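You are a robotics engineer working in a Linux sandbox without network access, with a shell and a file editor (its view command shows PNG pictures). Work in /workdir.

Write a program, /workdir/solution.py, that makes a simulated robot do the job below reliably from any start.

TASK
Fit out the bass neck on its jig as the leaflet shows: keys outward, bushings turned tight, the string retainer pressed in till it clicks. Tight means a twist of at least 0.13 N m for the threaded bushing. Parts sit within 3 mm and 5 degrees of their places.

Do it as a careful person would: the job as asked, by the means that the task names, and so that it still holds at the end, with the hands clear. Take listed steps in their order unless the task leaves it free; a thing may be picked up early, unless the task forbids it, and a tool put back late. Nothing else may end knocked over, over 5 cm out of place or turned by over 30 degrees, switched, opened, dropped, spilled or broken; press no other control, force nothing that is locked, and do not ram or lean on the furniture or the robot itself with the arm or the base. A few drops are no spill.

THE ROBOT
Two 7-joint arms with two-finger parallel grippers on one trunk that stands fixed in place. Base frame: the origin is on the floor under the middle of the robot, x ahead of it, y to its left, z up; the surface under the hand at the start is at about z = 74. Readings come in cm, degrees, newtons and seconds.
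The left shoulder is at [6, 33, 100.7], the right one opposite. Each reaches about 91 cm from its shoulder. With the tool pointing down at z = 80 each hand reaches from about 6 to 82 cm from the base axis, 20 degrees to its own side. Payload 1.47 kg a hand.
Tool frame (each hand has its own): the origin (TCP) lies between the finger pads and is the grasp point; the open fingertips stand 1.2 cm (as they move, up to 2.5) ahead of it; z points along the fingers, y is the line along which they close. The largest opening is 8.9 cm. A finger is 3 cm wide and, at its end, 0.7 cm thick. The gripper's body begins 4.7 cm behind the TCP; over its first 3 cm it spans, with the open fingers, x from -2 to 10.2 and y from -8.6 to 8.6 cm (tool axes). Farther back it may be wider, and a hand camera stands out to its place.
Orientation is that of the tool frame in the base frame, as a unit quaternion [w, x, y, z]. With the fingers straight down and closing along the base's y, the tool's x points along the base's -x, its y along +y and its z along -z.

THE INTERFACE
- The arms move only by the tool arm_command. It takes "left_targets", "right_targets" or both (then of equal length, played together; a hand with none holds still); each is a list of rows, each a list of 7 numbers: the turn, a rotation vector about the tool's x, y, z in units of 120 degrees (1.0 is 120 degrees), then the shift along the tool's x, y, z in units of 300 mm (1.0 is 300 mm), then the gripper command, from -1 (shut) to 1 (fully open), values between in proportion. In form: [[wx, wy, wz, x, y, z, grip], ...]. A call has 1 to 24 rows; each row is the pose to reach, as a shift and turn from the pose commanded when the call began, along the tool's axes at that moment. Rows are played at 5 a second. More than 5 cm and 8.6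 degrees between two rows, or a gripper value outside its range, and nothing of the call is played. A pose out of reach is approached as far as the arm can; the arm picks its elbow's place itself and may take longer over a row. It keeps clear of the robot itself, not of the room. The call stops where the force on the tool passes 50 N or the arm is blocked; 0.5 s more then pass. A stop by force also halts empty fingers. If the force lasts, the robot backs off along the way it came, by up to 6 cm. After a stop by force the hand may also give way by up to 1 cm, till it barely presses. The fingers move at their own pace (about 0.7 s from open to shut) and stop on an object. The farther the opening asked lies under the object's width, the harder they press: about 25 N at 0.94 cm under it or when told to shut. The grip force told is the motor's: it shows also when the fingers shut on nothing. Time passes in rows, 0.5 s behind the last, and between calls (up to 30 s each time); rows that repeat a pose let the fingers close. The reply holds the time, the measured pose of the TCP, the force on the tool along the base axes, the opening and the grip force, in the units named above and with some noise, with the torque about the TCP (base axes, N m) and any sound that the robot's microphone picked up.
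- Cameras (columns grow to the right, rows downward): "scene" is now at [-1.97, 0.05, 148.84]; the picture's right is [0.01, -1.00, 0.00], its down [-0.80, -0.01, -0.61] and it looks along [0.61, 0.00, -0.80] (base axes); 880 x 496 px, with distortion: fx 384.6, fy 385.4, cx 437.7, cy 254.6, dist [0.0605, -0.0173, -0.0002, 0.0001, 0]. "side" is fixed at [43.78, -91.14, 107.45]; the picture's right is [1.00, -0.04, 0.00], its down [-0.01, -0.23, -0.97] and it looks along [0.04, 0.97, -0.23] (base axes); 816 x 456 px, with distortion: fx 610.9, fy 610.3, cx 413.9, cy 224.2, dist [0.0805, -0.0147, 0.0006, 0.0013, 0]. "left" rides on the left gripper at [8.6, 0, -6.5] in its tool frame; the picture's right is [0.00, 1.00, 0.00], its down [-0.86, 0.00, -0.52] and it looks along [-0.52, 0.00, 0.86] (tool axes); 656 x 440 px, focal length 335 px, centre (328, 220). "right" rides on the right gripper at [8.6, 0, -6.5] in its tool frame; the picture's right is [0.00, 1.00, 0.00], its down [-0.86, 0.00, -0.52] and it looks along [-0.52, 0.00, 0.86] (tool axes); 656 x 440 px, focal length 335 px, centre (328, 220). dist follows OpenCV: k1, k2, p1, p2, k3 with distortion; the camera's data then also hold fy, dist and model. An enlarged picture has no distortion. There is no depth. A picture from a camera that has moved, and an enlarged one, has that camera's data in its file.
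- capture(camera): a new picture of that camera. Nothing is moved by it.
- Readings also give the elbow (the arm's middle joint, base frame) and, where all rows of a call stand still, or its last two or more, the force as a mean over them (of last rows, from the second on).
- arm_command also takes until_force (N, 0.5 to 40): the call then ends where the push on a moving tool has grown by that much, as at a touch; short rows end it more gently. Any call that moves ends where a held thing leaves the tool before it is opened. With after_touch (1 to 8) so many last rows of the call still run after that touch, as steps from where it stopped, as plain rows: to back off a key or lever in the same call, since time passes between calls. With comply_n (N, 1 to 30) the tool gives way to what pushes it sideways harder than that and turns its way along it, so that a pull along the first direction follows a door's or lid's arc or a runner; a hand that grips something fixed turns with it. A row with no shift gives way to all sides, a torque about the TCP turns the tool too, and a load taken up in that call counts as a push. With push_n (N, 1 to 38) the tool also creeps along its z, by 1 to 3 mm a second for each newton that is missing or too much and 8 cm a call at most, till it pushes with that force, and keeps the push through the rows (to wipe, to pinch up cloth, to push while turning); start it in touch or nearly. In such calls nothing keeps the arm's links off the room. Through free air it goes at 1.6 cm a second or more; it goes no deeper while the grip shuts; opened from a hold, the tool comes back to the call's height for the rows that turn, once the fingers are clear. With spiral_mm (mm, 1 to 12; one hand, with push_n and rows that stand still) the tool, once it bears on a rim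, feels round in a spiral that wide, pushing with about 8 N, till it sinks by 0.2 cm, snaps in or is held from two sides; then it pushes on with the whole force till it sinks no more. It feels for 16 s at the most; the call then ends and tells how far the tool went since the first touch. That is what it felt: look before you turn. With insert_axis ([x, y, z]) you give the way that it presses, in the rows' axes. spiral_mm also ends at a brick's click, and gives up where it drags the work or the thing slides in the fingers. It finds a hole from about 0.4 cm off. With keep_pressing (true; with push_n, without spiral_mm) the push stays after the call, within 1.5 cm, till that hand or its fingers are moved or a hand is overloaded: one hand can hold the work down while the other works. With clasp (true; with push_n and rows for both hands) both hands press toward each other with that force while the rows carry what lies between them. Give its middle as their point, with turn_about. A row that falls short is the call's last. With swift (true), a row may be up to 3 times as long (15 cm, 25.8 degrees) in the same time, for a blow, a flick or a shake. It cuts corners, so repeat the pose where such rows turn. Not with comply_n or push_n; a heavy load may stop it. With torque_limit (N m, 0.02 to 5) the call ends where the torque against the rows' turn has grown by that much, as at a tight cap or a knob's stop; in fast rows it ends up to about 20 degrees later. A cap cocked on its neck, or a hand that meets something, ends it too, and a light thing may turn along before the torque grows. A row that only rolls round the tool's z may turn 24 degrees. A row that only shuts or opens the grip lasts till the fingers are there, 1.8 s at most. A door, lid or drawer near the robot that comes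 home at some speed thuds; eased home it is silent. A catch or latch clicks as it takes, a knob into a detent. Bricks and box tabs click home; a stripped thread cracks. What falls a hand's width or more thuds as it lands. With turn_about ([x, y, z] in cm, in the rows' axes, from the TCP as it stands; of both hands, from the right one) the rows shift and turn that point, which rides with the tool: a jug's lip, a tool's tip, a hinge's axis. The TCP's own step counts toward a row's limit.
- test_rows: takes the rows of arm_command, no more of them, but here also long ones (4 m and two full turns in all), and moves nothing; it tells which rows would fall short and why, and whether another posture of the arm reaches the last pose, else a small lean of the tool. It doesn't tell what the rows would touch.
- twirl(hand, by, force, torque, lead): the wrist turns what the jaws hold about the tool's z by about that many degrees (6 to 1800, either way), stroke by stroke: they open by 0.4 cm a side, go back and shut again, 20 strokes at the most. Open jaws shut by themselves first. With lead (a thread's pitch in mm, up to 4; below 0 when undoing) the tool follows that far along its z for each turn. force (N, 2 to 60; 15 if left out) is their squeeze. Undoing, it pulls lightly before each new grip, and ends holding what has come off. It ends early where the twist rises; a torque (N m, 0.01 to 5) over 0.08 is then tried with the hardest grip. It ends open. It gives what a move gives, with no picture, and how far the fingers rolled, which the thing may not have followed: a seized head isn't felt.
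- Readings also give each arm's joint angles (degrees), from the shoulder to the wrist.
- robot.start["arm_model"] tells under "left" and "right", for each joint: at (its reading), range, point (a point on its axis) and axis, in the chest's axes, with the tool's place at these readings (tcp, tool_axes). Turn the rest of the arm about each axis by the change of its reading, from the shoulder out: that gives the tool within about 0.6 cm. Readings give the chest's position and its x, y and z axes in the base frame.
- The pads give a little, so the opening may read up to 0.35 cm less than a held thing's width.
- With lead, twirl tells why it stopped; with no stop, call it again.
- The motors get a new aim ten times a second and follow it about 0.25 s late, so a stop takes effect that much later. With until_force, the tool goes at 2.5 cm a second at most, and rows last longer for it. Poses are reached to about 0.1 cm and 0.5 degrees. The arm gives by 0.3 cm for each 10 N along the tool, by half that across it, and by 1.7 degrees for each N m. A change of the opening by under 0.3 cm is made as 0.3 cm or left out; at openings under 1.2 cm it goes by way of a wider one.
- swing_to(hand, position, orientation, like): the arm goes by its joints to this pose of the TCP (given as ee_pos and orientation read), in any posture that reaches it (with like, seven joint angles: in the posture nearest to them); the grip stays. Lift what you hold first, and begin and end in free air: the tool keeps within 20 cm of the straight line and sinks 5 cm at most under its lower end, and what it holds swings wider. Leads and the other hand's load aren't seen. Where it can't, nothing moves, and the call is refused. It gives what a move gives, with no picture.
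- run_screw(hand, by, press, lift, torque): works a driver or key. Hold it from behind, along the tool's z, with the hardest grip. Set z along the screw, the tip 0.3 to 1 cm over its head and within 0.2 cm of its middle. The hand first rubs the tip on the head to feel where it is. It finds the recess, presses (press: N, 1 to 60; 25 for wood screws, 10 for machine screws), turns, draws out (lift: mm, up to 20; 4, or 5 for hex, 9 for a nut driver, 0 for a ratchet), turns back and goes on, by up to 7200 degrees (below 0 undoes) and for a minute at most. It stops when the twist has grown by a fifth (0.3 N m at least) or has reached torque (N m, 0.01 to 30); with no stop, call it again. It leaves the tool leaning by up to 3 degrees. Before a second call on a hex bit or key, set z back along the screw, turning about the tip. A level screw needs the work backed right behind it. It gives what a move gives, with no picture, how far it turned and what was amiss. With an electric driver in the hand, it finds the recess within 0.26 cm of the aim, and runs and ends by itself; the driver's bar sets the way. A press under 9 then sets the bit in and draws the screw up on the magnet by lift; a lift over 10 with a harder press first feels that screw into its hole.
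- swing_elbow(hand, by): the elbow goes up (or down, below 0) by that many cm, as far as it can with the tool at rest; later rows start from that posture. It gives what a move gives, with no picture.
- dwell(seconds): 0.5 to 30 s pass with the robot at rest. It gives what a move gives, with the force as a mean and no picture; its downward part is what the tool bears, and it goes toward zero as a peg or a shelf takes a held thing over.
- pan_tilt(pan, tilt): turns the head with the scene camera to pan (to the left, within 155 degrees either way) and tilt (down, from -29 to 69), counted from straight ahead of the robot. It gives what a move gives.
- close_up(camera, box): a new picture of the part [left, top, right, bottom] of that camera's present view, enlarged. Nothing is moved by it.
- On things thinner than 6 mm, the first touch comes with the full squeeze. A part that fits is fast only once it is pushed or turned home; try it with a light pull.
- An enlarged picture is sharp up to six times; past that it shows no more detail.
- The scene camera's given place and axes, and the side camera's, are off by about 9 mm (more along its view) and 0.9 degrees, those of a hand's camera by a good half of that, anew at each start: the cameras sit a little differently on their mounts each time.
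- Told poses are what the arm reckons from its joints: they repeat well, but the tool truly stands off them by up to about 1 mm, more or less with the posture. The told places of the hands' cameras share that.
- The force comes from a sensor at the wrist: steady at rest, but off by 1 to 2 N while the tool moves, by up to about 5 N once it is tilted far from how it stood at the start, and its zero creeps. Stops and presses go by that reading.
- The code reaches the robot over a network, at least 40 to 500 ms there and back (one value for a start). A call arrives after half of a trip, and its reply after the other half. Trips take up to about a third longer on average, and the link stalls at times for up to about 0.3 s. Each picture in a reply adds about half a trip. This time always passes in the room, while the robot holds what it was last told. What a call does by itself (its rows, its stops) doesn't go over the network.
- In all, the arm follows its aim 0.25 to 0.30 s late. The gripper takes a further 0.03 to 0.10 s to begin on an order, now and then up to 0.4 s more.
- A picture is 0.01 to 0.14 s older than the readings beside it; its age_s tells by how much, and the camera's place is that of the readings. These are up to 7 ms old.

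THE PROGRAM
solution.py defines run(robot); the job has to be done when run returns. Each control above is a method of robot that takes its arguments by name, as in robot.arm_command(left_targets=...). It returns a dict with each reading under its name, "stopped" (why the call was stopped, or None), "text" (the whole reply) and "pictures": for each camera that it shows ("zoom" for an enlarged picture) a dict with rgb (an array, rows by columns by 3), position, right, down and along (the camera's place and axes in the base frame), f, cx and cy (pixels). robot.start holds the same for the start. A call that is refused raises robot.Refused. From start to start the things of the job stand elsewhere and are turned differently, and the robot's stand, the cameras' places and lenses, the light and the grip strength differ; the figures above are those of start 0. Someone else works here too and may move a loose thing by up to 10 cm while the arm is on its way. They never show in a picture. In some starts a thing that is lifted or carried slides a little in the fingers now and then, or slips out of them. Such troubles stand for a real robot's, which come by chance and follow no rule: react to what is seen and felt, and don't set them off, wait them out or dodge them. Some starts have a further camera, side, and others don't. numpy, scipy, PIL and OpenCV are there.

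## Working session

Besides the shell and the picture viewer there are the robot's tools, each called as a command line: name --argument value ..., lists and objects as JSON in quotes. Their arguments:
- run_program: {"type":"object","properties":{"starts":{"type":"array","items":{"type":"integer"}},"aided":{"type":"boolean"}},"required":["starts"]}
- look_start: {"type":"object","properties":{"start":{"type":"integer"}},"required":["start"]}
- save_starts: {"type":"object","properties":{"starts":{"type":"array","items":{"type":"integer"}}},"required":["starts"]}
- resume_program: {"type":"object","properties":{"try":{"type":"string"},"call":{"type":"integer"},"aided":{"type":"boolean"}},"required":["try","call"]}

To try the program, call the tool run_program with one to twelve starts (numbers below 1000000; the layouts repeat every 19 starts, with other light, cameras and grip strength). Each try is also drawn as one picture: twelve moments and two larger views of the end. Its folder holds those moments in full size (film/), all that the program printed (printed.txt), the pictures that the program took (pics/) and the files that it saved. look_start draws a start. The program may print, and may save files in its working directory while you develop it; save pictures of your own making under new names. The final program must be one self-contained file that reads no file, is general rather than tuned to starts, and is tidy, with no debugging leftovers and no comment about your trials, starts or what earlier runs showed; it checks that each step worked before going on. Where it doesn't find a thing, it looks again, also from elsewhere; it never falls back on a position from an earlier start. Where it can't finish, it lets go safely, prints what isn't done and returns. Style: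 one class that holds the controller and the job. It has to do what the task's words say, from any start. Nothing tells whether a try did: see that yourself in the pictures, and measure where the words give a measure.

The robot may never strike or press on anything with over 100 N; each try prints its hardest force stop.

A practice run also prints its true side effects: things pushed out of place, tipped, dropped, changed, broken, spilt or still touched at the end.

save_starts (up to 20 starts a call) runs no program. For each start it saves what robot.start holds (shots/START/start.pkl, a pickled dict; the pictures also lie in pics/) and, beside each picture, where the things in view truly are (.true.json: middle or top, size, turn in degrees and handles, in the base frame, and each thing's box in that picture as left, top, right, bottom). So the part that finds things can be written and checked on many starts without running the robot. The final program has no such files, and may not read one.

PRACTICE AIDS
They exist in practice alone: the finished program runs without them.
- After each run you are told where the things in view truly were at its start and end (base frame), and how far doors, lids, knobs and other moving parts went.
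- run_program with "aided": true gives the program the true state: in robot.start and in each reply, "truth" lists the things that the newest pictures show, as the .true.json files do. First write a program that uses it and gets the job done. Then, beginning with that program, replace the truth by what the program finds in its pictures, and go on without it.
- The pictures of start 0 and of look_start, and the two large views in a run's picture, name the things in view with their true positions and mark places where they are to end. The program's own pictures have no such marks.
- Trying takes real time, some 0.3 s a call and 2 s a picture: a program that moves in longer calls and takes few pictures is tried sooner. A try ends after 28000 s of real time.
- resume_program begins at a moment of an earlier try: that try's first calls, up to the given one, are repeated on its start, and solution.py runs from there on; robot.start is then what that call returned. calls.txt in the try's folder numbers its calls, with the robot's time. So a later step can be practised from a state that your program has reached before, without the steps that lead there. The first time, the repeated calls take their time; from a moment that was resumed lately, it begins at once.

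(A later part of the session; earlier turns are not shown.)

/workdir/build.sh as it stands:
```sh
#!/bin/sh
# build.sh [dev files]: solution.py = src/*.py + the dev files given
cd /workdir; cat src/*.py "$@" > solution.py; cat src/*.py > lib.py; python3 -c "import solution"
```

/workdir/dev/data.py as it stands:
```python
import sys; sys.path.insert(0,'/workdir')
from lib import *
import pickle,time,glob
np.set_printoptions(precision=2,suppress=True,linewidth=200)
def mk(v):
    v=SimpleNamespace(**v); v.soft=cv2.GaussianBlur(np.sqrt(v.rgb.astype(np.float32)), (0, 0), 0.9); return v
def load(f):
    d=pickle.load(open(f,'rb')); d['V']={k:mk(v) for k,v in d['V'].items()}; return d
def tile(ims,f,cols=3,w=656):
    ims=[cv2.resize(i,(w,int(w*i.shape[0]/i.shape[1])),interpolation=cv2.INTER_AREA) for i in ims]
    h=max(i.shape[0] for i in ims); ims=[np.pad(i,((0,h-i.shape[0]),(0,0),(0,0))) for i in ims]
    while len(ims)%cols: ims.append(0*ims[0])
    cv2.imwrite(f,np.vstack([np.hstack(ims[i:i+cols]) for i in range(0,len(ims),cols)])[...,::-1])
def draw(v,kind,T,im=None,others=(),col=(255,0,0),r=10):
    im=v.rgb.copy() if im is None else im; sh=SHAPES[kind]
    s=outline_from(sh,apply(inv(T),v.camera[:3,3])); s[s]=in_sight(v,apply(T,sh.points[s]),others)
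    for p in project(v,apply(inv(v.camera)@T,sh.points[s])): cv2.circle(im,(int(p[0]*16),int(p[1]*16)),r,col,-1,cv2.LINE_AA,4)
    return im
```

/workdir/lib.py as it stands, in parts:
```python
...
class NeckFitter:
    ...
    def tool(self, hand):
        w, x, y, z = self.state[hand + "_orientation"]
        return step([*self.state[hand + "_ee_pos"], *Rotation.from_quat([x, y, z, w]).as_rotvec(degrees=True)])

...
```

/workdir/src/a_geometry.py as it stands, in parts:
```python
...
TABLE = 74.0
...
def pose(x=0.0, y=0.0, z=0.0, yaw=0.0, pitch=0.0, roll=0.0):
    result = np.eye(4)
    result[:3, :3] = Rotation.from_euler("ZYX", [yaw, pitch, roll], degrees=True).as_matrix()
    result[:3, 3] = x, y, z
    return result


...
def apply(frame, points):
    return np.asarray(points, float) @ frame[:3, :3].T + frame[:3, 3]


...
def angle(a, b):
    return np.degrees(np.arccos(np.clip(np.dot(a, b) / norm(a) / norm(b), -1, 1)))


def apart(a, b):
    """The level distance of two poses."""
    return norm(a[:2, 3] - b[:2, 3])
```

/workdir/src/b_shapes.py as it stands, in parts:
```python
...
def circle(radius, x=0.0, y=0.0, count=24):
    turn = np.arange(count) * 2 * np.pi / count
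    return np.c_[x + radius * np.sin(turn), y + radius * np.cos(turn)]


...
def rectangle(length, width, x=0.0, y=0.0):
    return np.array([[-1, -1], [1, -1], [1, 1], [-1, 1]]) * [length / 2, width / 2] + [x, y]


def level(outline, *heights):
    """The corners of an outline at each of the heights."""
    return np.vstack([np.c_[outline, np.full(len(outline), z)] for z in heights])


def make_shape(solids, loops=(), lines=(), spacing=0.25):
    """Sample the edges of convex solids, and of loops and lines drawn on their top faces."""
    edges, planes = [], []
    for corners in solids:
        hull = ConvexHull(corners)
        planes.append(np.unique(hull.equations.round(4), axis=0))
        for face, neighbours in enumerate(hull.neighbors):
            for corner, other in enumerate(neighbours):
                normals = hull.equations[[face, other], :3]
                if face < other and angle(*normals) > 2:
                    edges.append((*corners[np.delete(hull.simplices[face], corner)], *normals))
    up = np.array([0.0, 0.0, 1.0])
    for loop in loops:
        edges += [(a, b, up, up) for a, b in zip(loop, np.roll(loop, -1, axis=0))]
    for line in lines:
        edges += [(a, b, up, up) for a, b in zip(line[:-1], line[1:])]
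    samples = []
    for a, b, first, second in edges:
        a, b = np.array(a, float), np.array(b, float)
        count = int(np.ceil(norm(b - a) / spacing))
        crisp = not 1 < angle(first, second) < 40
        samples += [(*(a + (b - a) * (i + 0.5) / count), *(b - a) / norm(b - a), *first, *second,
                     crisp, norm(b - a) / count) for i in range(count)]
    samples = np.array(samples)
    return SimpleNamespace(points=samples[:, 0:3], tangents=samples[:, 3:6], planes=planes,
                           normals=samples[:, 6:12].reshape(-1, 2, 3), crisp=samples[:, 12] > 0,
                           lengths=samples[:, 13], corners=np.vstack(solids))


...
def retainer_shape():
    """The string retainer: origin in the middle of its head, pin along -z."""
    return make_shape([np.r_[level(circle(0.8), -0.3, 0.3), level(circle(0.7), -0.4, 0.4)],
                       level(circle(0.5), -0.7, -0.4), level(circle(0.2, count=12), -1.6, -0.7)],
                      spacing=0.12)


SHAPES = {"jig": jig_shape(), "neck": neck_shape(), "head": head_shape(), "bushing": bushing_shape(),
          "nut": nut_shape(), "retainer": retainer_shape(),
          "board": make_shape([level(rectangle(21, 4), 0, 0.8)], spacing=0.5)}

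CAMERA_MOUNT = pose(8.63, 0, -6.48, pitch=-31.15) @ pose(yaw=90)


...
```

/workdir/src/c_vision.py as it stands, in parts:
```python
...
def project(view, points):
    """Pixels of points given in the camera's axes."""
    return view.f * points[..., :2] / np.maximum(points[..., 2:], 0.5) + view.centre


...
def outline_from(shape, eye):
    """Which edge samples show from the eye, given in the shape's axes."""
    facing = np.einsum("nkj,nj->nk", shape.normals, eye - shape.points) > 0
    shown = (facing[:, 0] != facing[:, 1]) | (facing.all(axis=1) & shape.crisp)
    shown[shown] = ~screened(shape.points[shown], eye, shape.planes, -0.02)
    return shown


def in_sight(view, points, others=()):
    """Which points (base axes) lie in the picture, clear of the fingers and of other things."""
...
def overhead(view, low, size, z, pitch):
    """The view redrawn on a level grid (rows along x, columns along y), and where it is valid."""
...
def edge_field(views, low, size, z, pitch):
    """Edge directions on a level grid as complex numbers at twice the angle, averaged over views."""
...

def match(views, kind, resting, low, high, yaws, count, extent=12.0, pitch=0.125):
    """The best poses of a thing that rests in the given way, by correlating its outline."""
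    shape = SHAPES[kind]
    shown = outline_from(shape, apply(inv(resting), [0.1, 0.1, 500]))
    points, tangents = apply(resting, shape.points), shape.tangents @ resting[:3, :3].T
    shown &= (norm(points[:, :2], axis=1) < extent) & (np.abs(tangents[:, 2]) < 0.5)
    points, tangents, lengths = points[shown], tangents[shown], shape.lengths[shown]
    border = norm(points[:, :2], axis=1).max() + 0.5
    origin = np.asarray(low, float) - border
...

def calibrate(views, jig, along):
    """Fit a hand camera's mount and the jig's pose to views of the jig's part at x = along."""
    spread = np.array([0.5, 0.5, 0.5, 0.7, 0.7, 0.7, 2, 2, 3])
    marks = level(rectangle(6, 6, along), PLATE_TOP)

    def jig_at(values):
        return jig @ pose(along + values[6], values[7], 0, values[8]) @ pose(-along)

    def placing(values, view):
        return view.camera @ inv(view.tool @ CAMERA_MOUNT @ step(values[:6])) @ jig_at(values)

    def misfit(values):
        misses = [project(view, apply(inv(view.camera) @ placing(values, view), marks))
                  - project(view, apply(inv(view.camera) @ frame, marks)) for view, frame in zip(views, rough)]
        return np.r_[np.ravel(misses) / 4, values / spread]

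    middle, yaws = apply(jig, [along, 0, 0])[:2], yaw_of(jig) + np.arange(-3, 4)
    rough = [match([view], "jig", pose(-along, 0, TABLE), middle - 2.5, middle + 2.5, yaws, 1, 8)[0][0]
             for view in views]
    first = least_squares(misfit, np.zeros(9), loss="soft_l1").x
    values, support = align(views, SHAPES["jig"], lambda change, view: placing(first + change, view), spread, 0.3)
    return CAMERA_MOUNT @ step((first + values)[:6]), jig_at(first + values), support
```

```bash
cd /workdir/dev && cat >> data.py <<'EOF'
NAMES={'machine head':'head','threaded bushing':'bushing','bone nut':'nut','string retainer':'retainer','bass neck':'neck','bushing board':'board'}
def true_pose(t):
    k=NAMES[t['name']]; x,y,z=t['centre']; T=pose(x,y,t['foot_top_z'][0],t['yaw'])
    if k=='head': T=T@pose(0,2.15)
    if k=='neck': T=T@pose(-18.25)
    if k=='retainer': T=pose(x,y,z,t['yaw'])
    return k,T
def full(f):
    d=load(f); c=pickle.load(open(f.replace('data','cal'),'rb'))
    for v in d['V'].values(): v.camera=v.tool@(c['ml'] if v.hand=='left' else c['mr'])
    d['J']=c['J']; d['true']=[true_pose(t) for t in d['T'] if t['name'] in NAMES]
    return d
EOF
cat > det.py <<'EOF'
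from data import *
REST={'head':(pose(z=TABLE),np.arange(0,360,5)),'bushing':(pose(z=TABLE),np.arange(0,60,15)),'nut':(pose(z=TABLE),np.arange(0,180,5)),
 'retainer':(pose(z=TABLE+.8,pitch=90),np.arange(0,360,15)),'neck':(pose(z=TABLE),np.arange(0,360,3)),'board':(pose(z=TABLE),np.arange(0,180,2))}
for f in sorted(glob.glob('/workdir/runs/00[67]_start*/data.pkl')):
    d=full(f); V=[d['V'][k] for k in ('sL0','sL1','sR0','sR1')]; J=d['J']; p=J[:2,3]
    out=[]; t=time.time()
    for kind,(rest,yaws) in REST.items():
        tr=[T for k,T in d['true'] if k==kind]
        m=match(V,kind,rest,p+[-23,-56],p+[26,28],yaws,12)
        good=[s for T,s in m if min(apart(T,U) for U in tr)<1]; bad=[(s,T) for T,s in m if min(apart(T,U) for U in tr)>3]
        out.append('%s %d %.2f/%.2f'%(kind[:4],len(good),min(good) if good else 0,bad[0][0] if bad else 0)+(str(apply(inv(J),bad[0][1][:3,3])[:2].round()) if bad and good and bad[0][0]>min(good)*.9 else ''))
    print(d['k'],' | '.join(out),'%.1fs'%(time.time()-t))
EOF
python3 det.py
```

```text
0 head 4 0.60/0.40 | bush 4 0.71/0.55 | nut 1 0.50/0.39 | reta 1 0.36/0.43[-15.   7.] | neck 1 0.71/0.29 | boar 1 0.93/0.67 12.5s
1 head 4 0.47/0.36 | bush 4 0.71/0.59 | nut 1 0.47/0.39 | reta 0 0.00/0.41 | neck 1 0.68/0.32 | boar 1 0.94/0.67 7.6s
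2 head 4 0.64/0.40 | bush 4 0.55/0.61[36. 16.] | nut 1 0.46/0.40 | reta 0 0.00/0.43 | neck 1 0.72/0.29 | boar 1 0.88/0.74 7.0s
3 head 4 0.61/0.40 | bush 4 0.74/0.58 | nut 1 0.51/0.42 | reta 0 0.00/0.46 | neck 1 0.71/0.31 | boar 1 0.94/0.67 9.1s
4 head 4 0.61/0.45 | bush 4 0.65/0.61[-3. 15.] | nut 1 0.51/0.43 | reta 0 0.00/0.51 | neck 1 0.68/0.30 | boar 1 0.94/0.76 9.5s
5 head 4 0.63/0.37 | bush 3 0.64/0.55 | nut 1 0.51/0.40 | reta 0 0.00/0.40 | neck 1 0.64/0.32 | boar 1 0.95/0.73 8.9s
6 head 4 0.60/0.40 | bush 4 0.69/0.60 | nut 1 0.46/0.43[35. 20.] | reta 0 0.00/0.48 | neck 1 0.69/0.29 | boar 1 0.93/0.67 7.2s
7 head 4 0.61/0.39 | bush 4 0.67/0.59 | nut 1 0.60/0.42 | reta 0 0.00/0.41 | neck 1 0.71/0.31 | boar 1 0.92/0.70 7.6s
8 head 4 0.46/0.42[ -3. -13.] | bush 4 0.75/0.59 | nut 1 0.49/0.42 | reta 0 0.00/0.48 | neck 1 0.68/0.31 | boar 1 0.86/0.68 7.8s
9 head 4 0.65/0.39 | bush 4 0.73/0.60 | nut 1 0.60/0.40 | reta 0 0.00/0.40 | neck 1 0.73/0.30 | boar 1 0.94/0.67 7.7s
```

```bash
cd /workdir/dev && cat > det2.py <<'EOF'
from data import *
def crop(V,T,r=3):
    best=min(V,key=lambda v: apart(v.camera,T)+100*(1-in_sight(v,apply(T,level(circle(1.5),1))).mean()))
    im,_=overhead(best,T[:2,3]-r,(96,96),TABLE+1,2*r/96); return (im**2).clip(0,255).astype(np.uint8)[::-1,::-1]
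rows=[]
for f in sorted(glob.glob('/workdir/runs/00[67]_start*/data.pkl')):
    d=full(f); V=[d['V'][k] for k in ('sL0','sL1','sR0','sR1')]
    seen=[]; ims=[]
    for k,T in sorted(d['true'],key=lambda a:a[0]):
        if k in('neck','board') or any(apart(T,U)<.5 for U in seen): continue
        seen.append(T); ims.append(crop(V,T,5 if k=='head' else 3 if k=='nut' else 2))
    rows.append(np.hstack(ims))
cv2.imwrite('/tmp/a.png',np.vstack(rows)[...,::-1])
EOF
python3 det2.py
```

```text
(no output)
```

View /tmp/a.png

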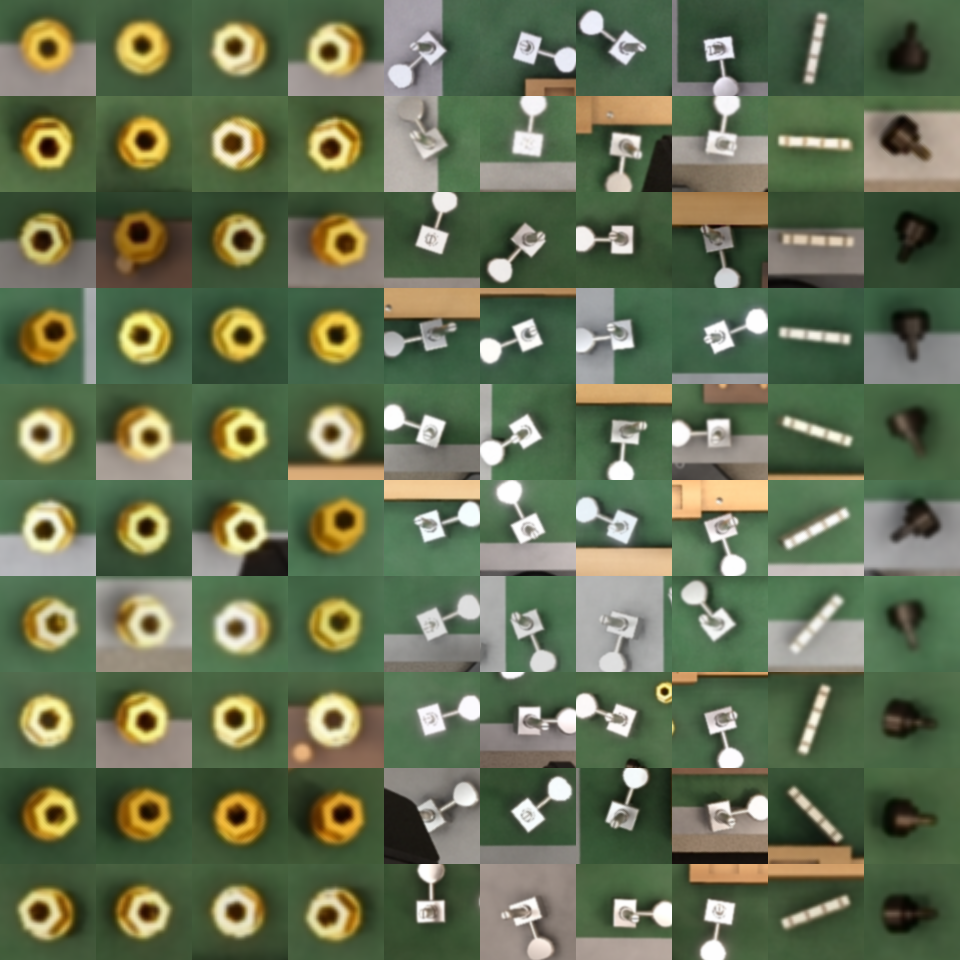

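```bash
cd /workdir && python3 - <<'EOF'
s=open('src/b_shapes.py').read()
s=s.replace("def make_shape(solids, loops=(), lines=(), spacing=0.25):","def make_shape(solids, loops=(), lines=(), spacing=0.25, creases=True):")
s=s.replace("crisp = not 1 < angle(first, second) < 40","crisp = creases and not 1 < angle(first, second) < 40")
s=s.replace("                      spacing=0.12)","                      spacing=0.12, creases=False)")
open('src/b_shapes.py','w').write(s)
s=open('src/c_vision.py').read()
s=s.replace('''def calibrate(''','''def colour(views, points):
    """The mean colour at each of the points, over the views that show it."""
    total, count = np.zeros((len(points), 3)), np.zeros((len(points), 1))
    for view in views:
        seen = in_sight(view, points)
        columns, rows = project(view, apply(inv(view.camera), points[seen])).round().astype(int).T
        total[seen] += view.soft[rows, columns] ** 2
        count[seen] += 1
    return (total + 0.1) / (count + 0.01)


def looks_like(views, kind, frame):
    """Whether the colours at a pose suit a thing of this kind."""
    def tone(points, summary=np.median):
        return summary(colour(views, apply(frame, points)), axis=0)

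    if kind == "bushing":
        red, green, blue = tone(level(np.r_[circle(0.6), circle(0.85)], 1.3), np.mean)
        return red > 0.92 * green and blue < 0.72 * red and tone([(0, 0, 1.6)]).sum() < 0.6 * (red + green + blue)
    if kind == "retainer":
        inside = tone(level(circle(0.4), -0.2, 0.2))
        around = colour(views, frame[:3, 3] + level(circle(1.9), 0))[:, 1]
        return inside[1] < 1.25 * inside[0] + 5 and inside[1] < 0.75 * np.percentile(around, 20)
    if kind == "nut":
        top = tone([(0, y, 1.2) for y in (-1.1, 0, 1.1)], np.min)
        return top.min() > 0.6 * top.max() and top.max() > 110
    if kind == "head":
        key = tone(level(circle(0.6, 0, -4.15), 1.24))
        return key.min() > 0.6 * key.max()
    return True


def covers(thing, point, margin):
    """Whether a point lies within the margin of a thing's footprint."""
    corners = SHAPES[thing.kind].corners
    if thing.kind == "neck":
        corners = np.r_[corners, level(rectangle(12, 8), 0)]
    outline = cv2.convexHull(apply(thing.pose, corners)[:, :2].astype(np.float32))
    return cv2.pointPolygonTest(outline, (float(point[0]), float(point[1])), True) > -margin


def calibrate(''')
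open('src/c_vision.py','w').write(s)
EOF
./build.sh dev/collect.py; cd dev; cat > det.py <<'EOF'
from data import *
REST={'neck':(pose(z=TABLE),np.arange(0,360,3)),'board':(pose(z=TABLE),np.arange(0,180,3)),'head':(pose(z=TABLE),np.arange(0,360,5)),'bushing':(pose(z=TABLE),np.arange(0,60,15)),'nut':(pose(z=TABLE),np.arange(0,180,5)),
 'retainer':(pose(z=TABLE+.8,pitch=90),np.arange(0,360,15))}
for f in sorted(glob.glob('/workdir/runs/00[67]_start*/data.pkl')):
    d=full(f); V=[d['V'][k] for k in ('sL0','sL1','sR0','sR1')]; J=d['J']; p=J[:2,3]
    out=[]; t=time.time(); things=[SimpleNamespace(kind='jig',pose=J)]
    for kind,(rest,yaws) in REST.items():
        tr=[T for k,T in d['true'] if k==kind]
        m=match(V,kind,rest,p+[-22,-55],p+[26,30],yaws,40 if kind not in('neck','board') else 1)
        acc=[]
        for T,s in m:
            if not any(covers(o,T[:3,3],0.2) for o in things if o.kind!='board') and looks_like(V,kind,T):
                acc.append((T,s))
                if min(apart(T,U) for U in tr)<1: things.append(SimpleNamespace(kind=kind,pose=T))
        m=acc
        good=[s for T,s in m if min(apart(T,U) for U in tr)<1]; bad=[(s,T) for T,s in m if min(apart(T,U) for U in tr)>1]
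        out.append('%s %d %.2f/%.2f'%(kind[:4],len(good),min(good) if good else 0,bad[0][0] if bad else 0)+(str(apply(inv(J),bad[0][1][:3,3])[:2].round()) if bad and good and bad[0][0]>min(good)*.85 else ''))
    print(d['k'],' | '.join(out),'%.1fs'%(time.time()-t))
EOF
python3 det.py
```

```text
0 neck 1 0.71/0.00 | boar 1 0.93/0.00 | head 4 0.60/0.36 | bush 4 0.71/0.00 | nut 1 0.50/0.38 | reta 1 0.32/0.00 7.6s
1 neck 1 0.68/0.00 | boar 1 0.94/0.00 | head 4 0.47/0.36 | bush 4 0.71/0.00 | nut 1 0.47/0.28 | reta 0 0.00/0.29 7.2s
2 neck 1 0.72/0.00 | boar 1 0.83/0.00 | head 4 0.63/0.37 | bush 4 0.55/0.54[ 46. -10.] | nut 1 0.46/0.00 | reta 1 0.38/0.30 6.2s
3 neck 1 0.70/0.00 | boar 1 0.94/0.00 | head 4 0.61/0.37 | bush 4 0.74/0.50 | nut 1 0.51/0.34 | reta 0 0.00/0.39 5.9s
4 neck 1 0.68/0.00 | boar 1 0.94/0.00 | head 4 0.61/0.45 | bush 4 0.65/0.50 | nut 1 0.51/0.29 | reta 0 0.00/0.34 6.6s
5 neck 1 0.64/0.00 | boar 1 0.95/0.00 | head 4 0.63/0.39 | bush 3 0.64/0.49 | nut 1 0.51/0.00 | reta 1 0.34/0.00 6.4s
6 neck 1 0.69/0.00 | boar 1 0.93/0.00 | head 4 0.60/0.36 | bush 3 0.73/0.00 | nut 1 0.46/0.30 | reta 0 0.00/0.28 6.1s
7 neck 1 0.71/0.00 | boar 1 0.92/0.00 | head 4 0.61/0.37 | bush 4 0.67/0.49 | nut 1 0.60/0.26 | reta 0 0.00/0.00 7.0s
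8 neck 1 0.68/0.00 | boar 1 0.86/0.00 | head 4 0.46/0.37 | bush 4 0.75/0.47 | nut 1 0.49/0.00 | reta 0 0.00/0.35 7.2s
9 neck 1 0.73/0.00 | boar 1 0.94/0.00 | head 4 0.65/0.36 | bush 4 0.73/0.49 | nut 1 0.60/0.30 | reta 0 0.00/0.31 6.5s
```

```bash
cd /workdir && python3 - <<'EOF'
s=open('src/c_vision.py').read()
a=s.index('def match('); b=s.index('def colour(')
s=s[:a]+'''def spot_field(views, low, size, z, pitch, tint):
    """How far small spots stand out from their surroundings in a mix of the log colours, 0 to 1."""
    total, weight = np.zeros(size), np.full(size, 1e-4)
    disc = cv2.getStructuringElement(cv2.MORPH_ELLIPSE, (int(3 / pitch) | 1,) * 2)
    for view in views:
        image, valid = overhead(view, low, size, z, pitch)
        total += valid * np.tanh(4 * cv2.morphologyEx(np.log(image + 1) @ tint, cv2.MORPH_TOPHAT, disc)) ** 2
        weight += valid
    return total / weight


def spot_template(corners, size, pitch):
    """Plus over the solids' footprint and minus in a band round it, with the origin at cell 0."""
    inside = np.zeros(size, np.uint8)
    for solid in corners:
        cells = (solid[:, 1::-1] / pitch + np.array(size[::-1]) // 2) * 16
        cv2.fillConvexPoly(inside, cv2.convexHull(cells.astype(np.int32)), 1, shift=4)
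    distance = cv2.distanceTransform(1 - inside, cv2.DIST_L2, 3) * pitch
    band = (distance > 0.15) & (distance < 0.8)
    return fft.ifftshift(inside / inside.sum() - band / band.sum())


def match(views, kind, resting, low, high, yaws, count, extent=12.0, pitch=0.125):
    """The best poses of a thing that rests in the given way, by correlating outline and tint."""
    shape = SHAPES[kind]
    shown = outline_from(shape, apply(inv(resting), [0.1, 0.1, 500]))
    points, tangents = apply(resting, shape.points), shape.tangents @ resting[:3, :3].T
    shown &= (norm(points[:, :2], axis=1) < extent) & (np.abs(tangents[:, 2]) < 0.5)
    points, tangents, lengths = points[shown], tangents[shown], shape.lengths[shown]
    border = norm(points[:, :2], axis=1).max() + 1.5
    origin = np.asarray(low, float) - border
    size = tuple(fft.next_fast_len(int(n)) for n in (np.asarray(high) + border - origin) / pitch)
    layers = np.round(points[:, 2] / 0.4)
    layers = [layers == n for n in np.unique(layers) if lengths[layers == n].sum() > 0.06 * lengths.sum()]
    spectra = [fft.fft2(edge_field(views, origin, size, points[layer, 2].mean(), pitch)) for layer in layers]
    if kind in TINTS:
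        spots = fft.fft2(spot_field(views, origin, size, points[:, 2].mean(), pitch, TINTS[kind]))
    best, best_yaw = np.full(size, -1.0), np.zeros(size)
    for yaw in yaws:
        turn = np.exp(1j * np.radians(yaw))
        places = (points[:, 0] + 1j * points[:, 1]) * turn / pitch
        values = -((tangents[:, 0] + 1j * tangents[:, 1]) * turn) ** 2 * lengths / lengths.sum()
        total = 0
        for layer, spectrum in zip(layers, spectra):
            template = np.zeros(size, np.complex64)
            cells = places[layer].real.round().astype(int), places[layer].imag.round().astype(int)
            np.add.at(template, cells, values[layer])
            total = total + spectrum * fft.fft2(template).conj()
        if kind in TINTS:
            template = spot_template([apply(pose(yaw=yaw) @ resting, s) for s in shape.solids], size, pitch)
            total = (total + spots * fft.fft2(template).conj()) / 2
        score = fft.ifft2(total).real
        best_yaw[score > best], best = yaw, np.maximum(best, score)
    x, y = np.meshgrid(*(origin[i] + pitch * np.arange(size[i]) for i in range(2)), indexing="ij")
    best[(x < low[0]) | (x > high[0]) | (y < low[1]) | (y > high[1])] = -1
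    found = []
    while len(found) < count and best.max() > 0:
        cell = np.unravel_index(best.argmax(), size)
        found.append((pose(x[cell], y[cell], 0, best_yaw[cell]) @ resting, best[cell]))
        best[np.hypot(x - x[cell], y - y[cell]) < 1.5] = -1
    return found


'''+s[b:]
open('src/c_vision.py','w').write(s)
s=open('src/b_shapes.py').read()
s=s.replace("lengths=samples[:, 13], corners=np.vstack(solids))","lengths=samples[:, 13], solids=solids, corners=np.vstack(solids))")
s=s.replace('''
CAMERA_MOUNT =''','''TINTS = {"bushing": np.array([0.7, 0.3, -1.0]), "nut": np.array([0.0, 0.0, 1.0]),
         "retainer": np.array([0.0, -1.3, 0.0])}

CAMERA_MOUNT =''')
open('src/b_shapes.py','w').write(s)
EOF
./build.sh dev/collect.py; cd dev; sed -i 's/ and looks_like(V,kind,T)/ and (len(sys.argv)<2 or looks_like(V,kind,T))/' det.py; python3 det.py | cut -d'|' -f3-;  python3 det.py 1| cut -d'|' -f3-
```

```text
 head 4 0.60/0.36 | bush 4 0.57/0.36 | nut 1 0.67/0.38 | reta 1 0.50/0.42 9.2s
 head 4 0.47/0.36 | bush 4 0.60/0.40 | nut 1 0.65/0.34 | reta 1 0.55/0.43 8.2s
 head 4 0.64/0.37 | bush 4 0.59/0.39 | nut 1 0.40/0.34[ 52. -18.] | reta 1 0.52/0.42 8.8s
 head 4 0.61/0.40 | bush 4 0.70/0.35 | nut 1 0.68/0.33 | reta 1 0.49/0.43[ 53. -21.] 8.3s
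 head 4 0.61/0.45 | bush 4 0.49/0.33 | nut 1 0.66/0.36 | reta 1 0.41/0.43[ 53. -20.] 8.8s
 head 4 0.63/0.39 | bush 3 0.52/0.35 | nut 1 0.64/0.38 | reta 1 0.53/0.38 9.8s
 head 4 0.60/0.40 | bush 4 0.49/0.32 | nut 1 0.48/0.31 | reta 1 0.45/0.44[ 53. -21.] 10.9s
 head 4 0.61/0.37 | bush 4 0.50/0.34 | nut 1 0.72/0.36 | reta 2 0.31/0.43[ 53. -20.] 16.4s
 head 4 0.46/0.37 | bush 4 0.74/0.42 | nut 1 0.64/0.36 | reta 1 0.47/0.45[ 53. -21.] 16.8s
 head 4 0.65/0.36 | bush 4 0.53/0.36 | nut 1 0.73/0.33 | reta 2 0.32/0.44[ 54. -20.] 17.0s
 head 4 0.60/0.36 | bush 4 0.57/0.18 | nut 1 0.67/0.38 | reta 1 0.50/0.42 16.1s
 head 4 0.47/0.36 | bush 4 0.60/0.00 | nut 1 0.65/0.34 | reta 1 0.55/0.43 18.0s
 head 4 0.64/0.37 | bush 4 0.59/0.39 | nut 1 0.40/0.34[ 52. -18.] | reta 1 0.52/0.41 14.1s
 head 4 0.61/0.37 | bush 4 0.70/0.35 | nut 1 0.68/0.33 | reta 1 0.49/0.43[ 53. -21.] 15.9s
 head 4 0.61/0.45 | bush 4 0.49/0.33 | nut 1 0.66/0.36 | reta 1 0.41/0.36[ 54. -19.] 14.7s
 head 4 0.63/0.39 | bush 3 0.52/0.35 | nut 1 0.64/0.38 | reta 1 0.53/0.35 15.0s
 head 4 0.60/0.36 | bush 4 0.49/0.00 | nut 1 0.48/0.31 | reta 1 0.45/0.44[ 53. -21.] 16.1s
 head 4 0.61/0.37 | bush 4 0.50/0.34 | nut 1 0.72/0.36 | reta 1 0.48/0.43[ 53. -20.] 15.3s
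 head 4 0.46/0.37 | bush 4 0.74/0.36 | nut 1 0.64/0.36 | reta 1 0.47/0.45[ 53. -21.] 14.8s
 head 4 0.65/0.36 | bush 4 0.53/0.36 | nut 1 0.73/0.33 | reta 2 0.32/0.44[ 54. -20.] 14.3s
```

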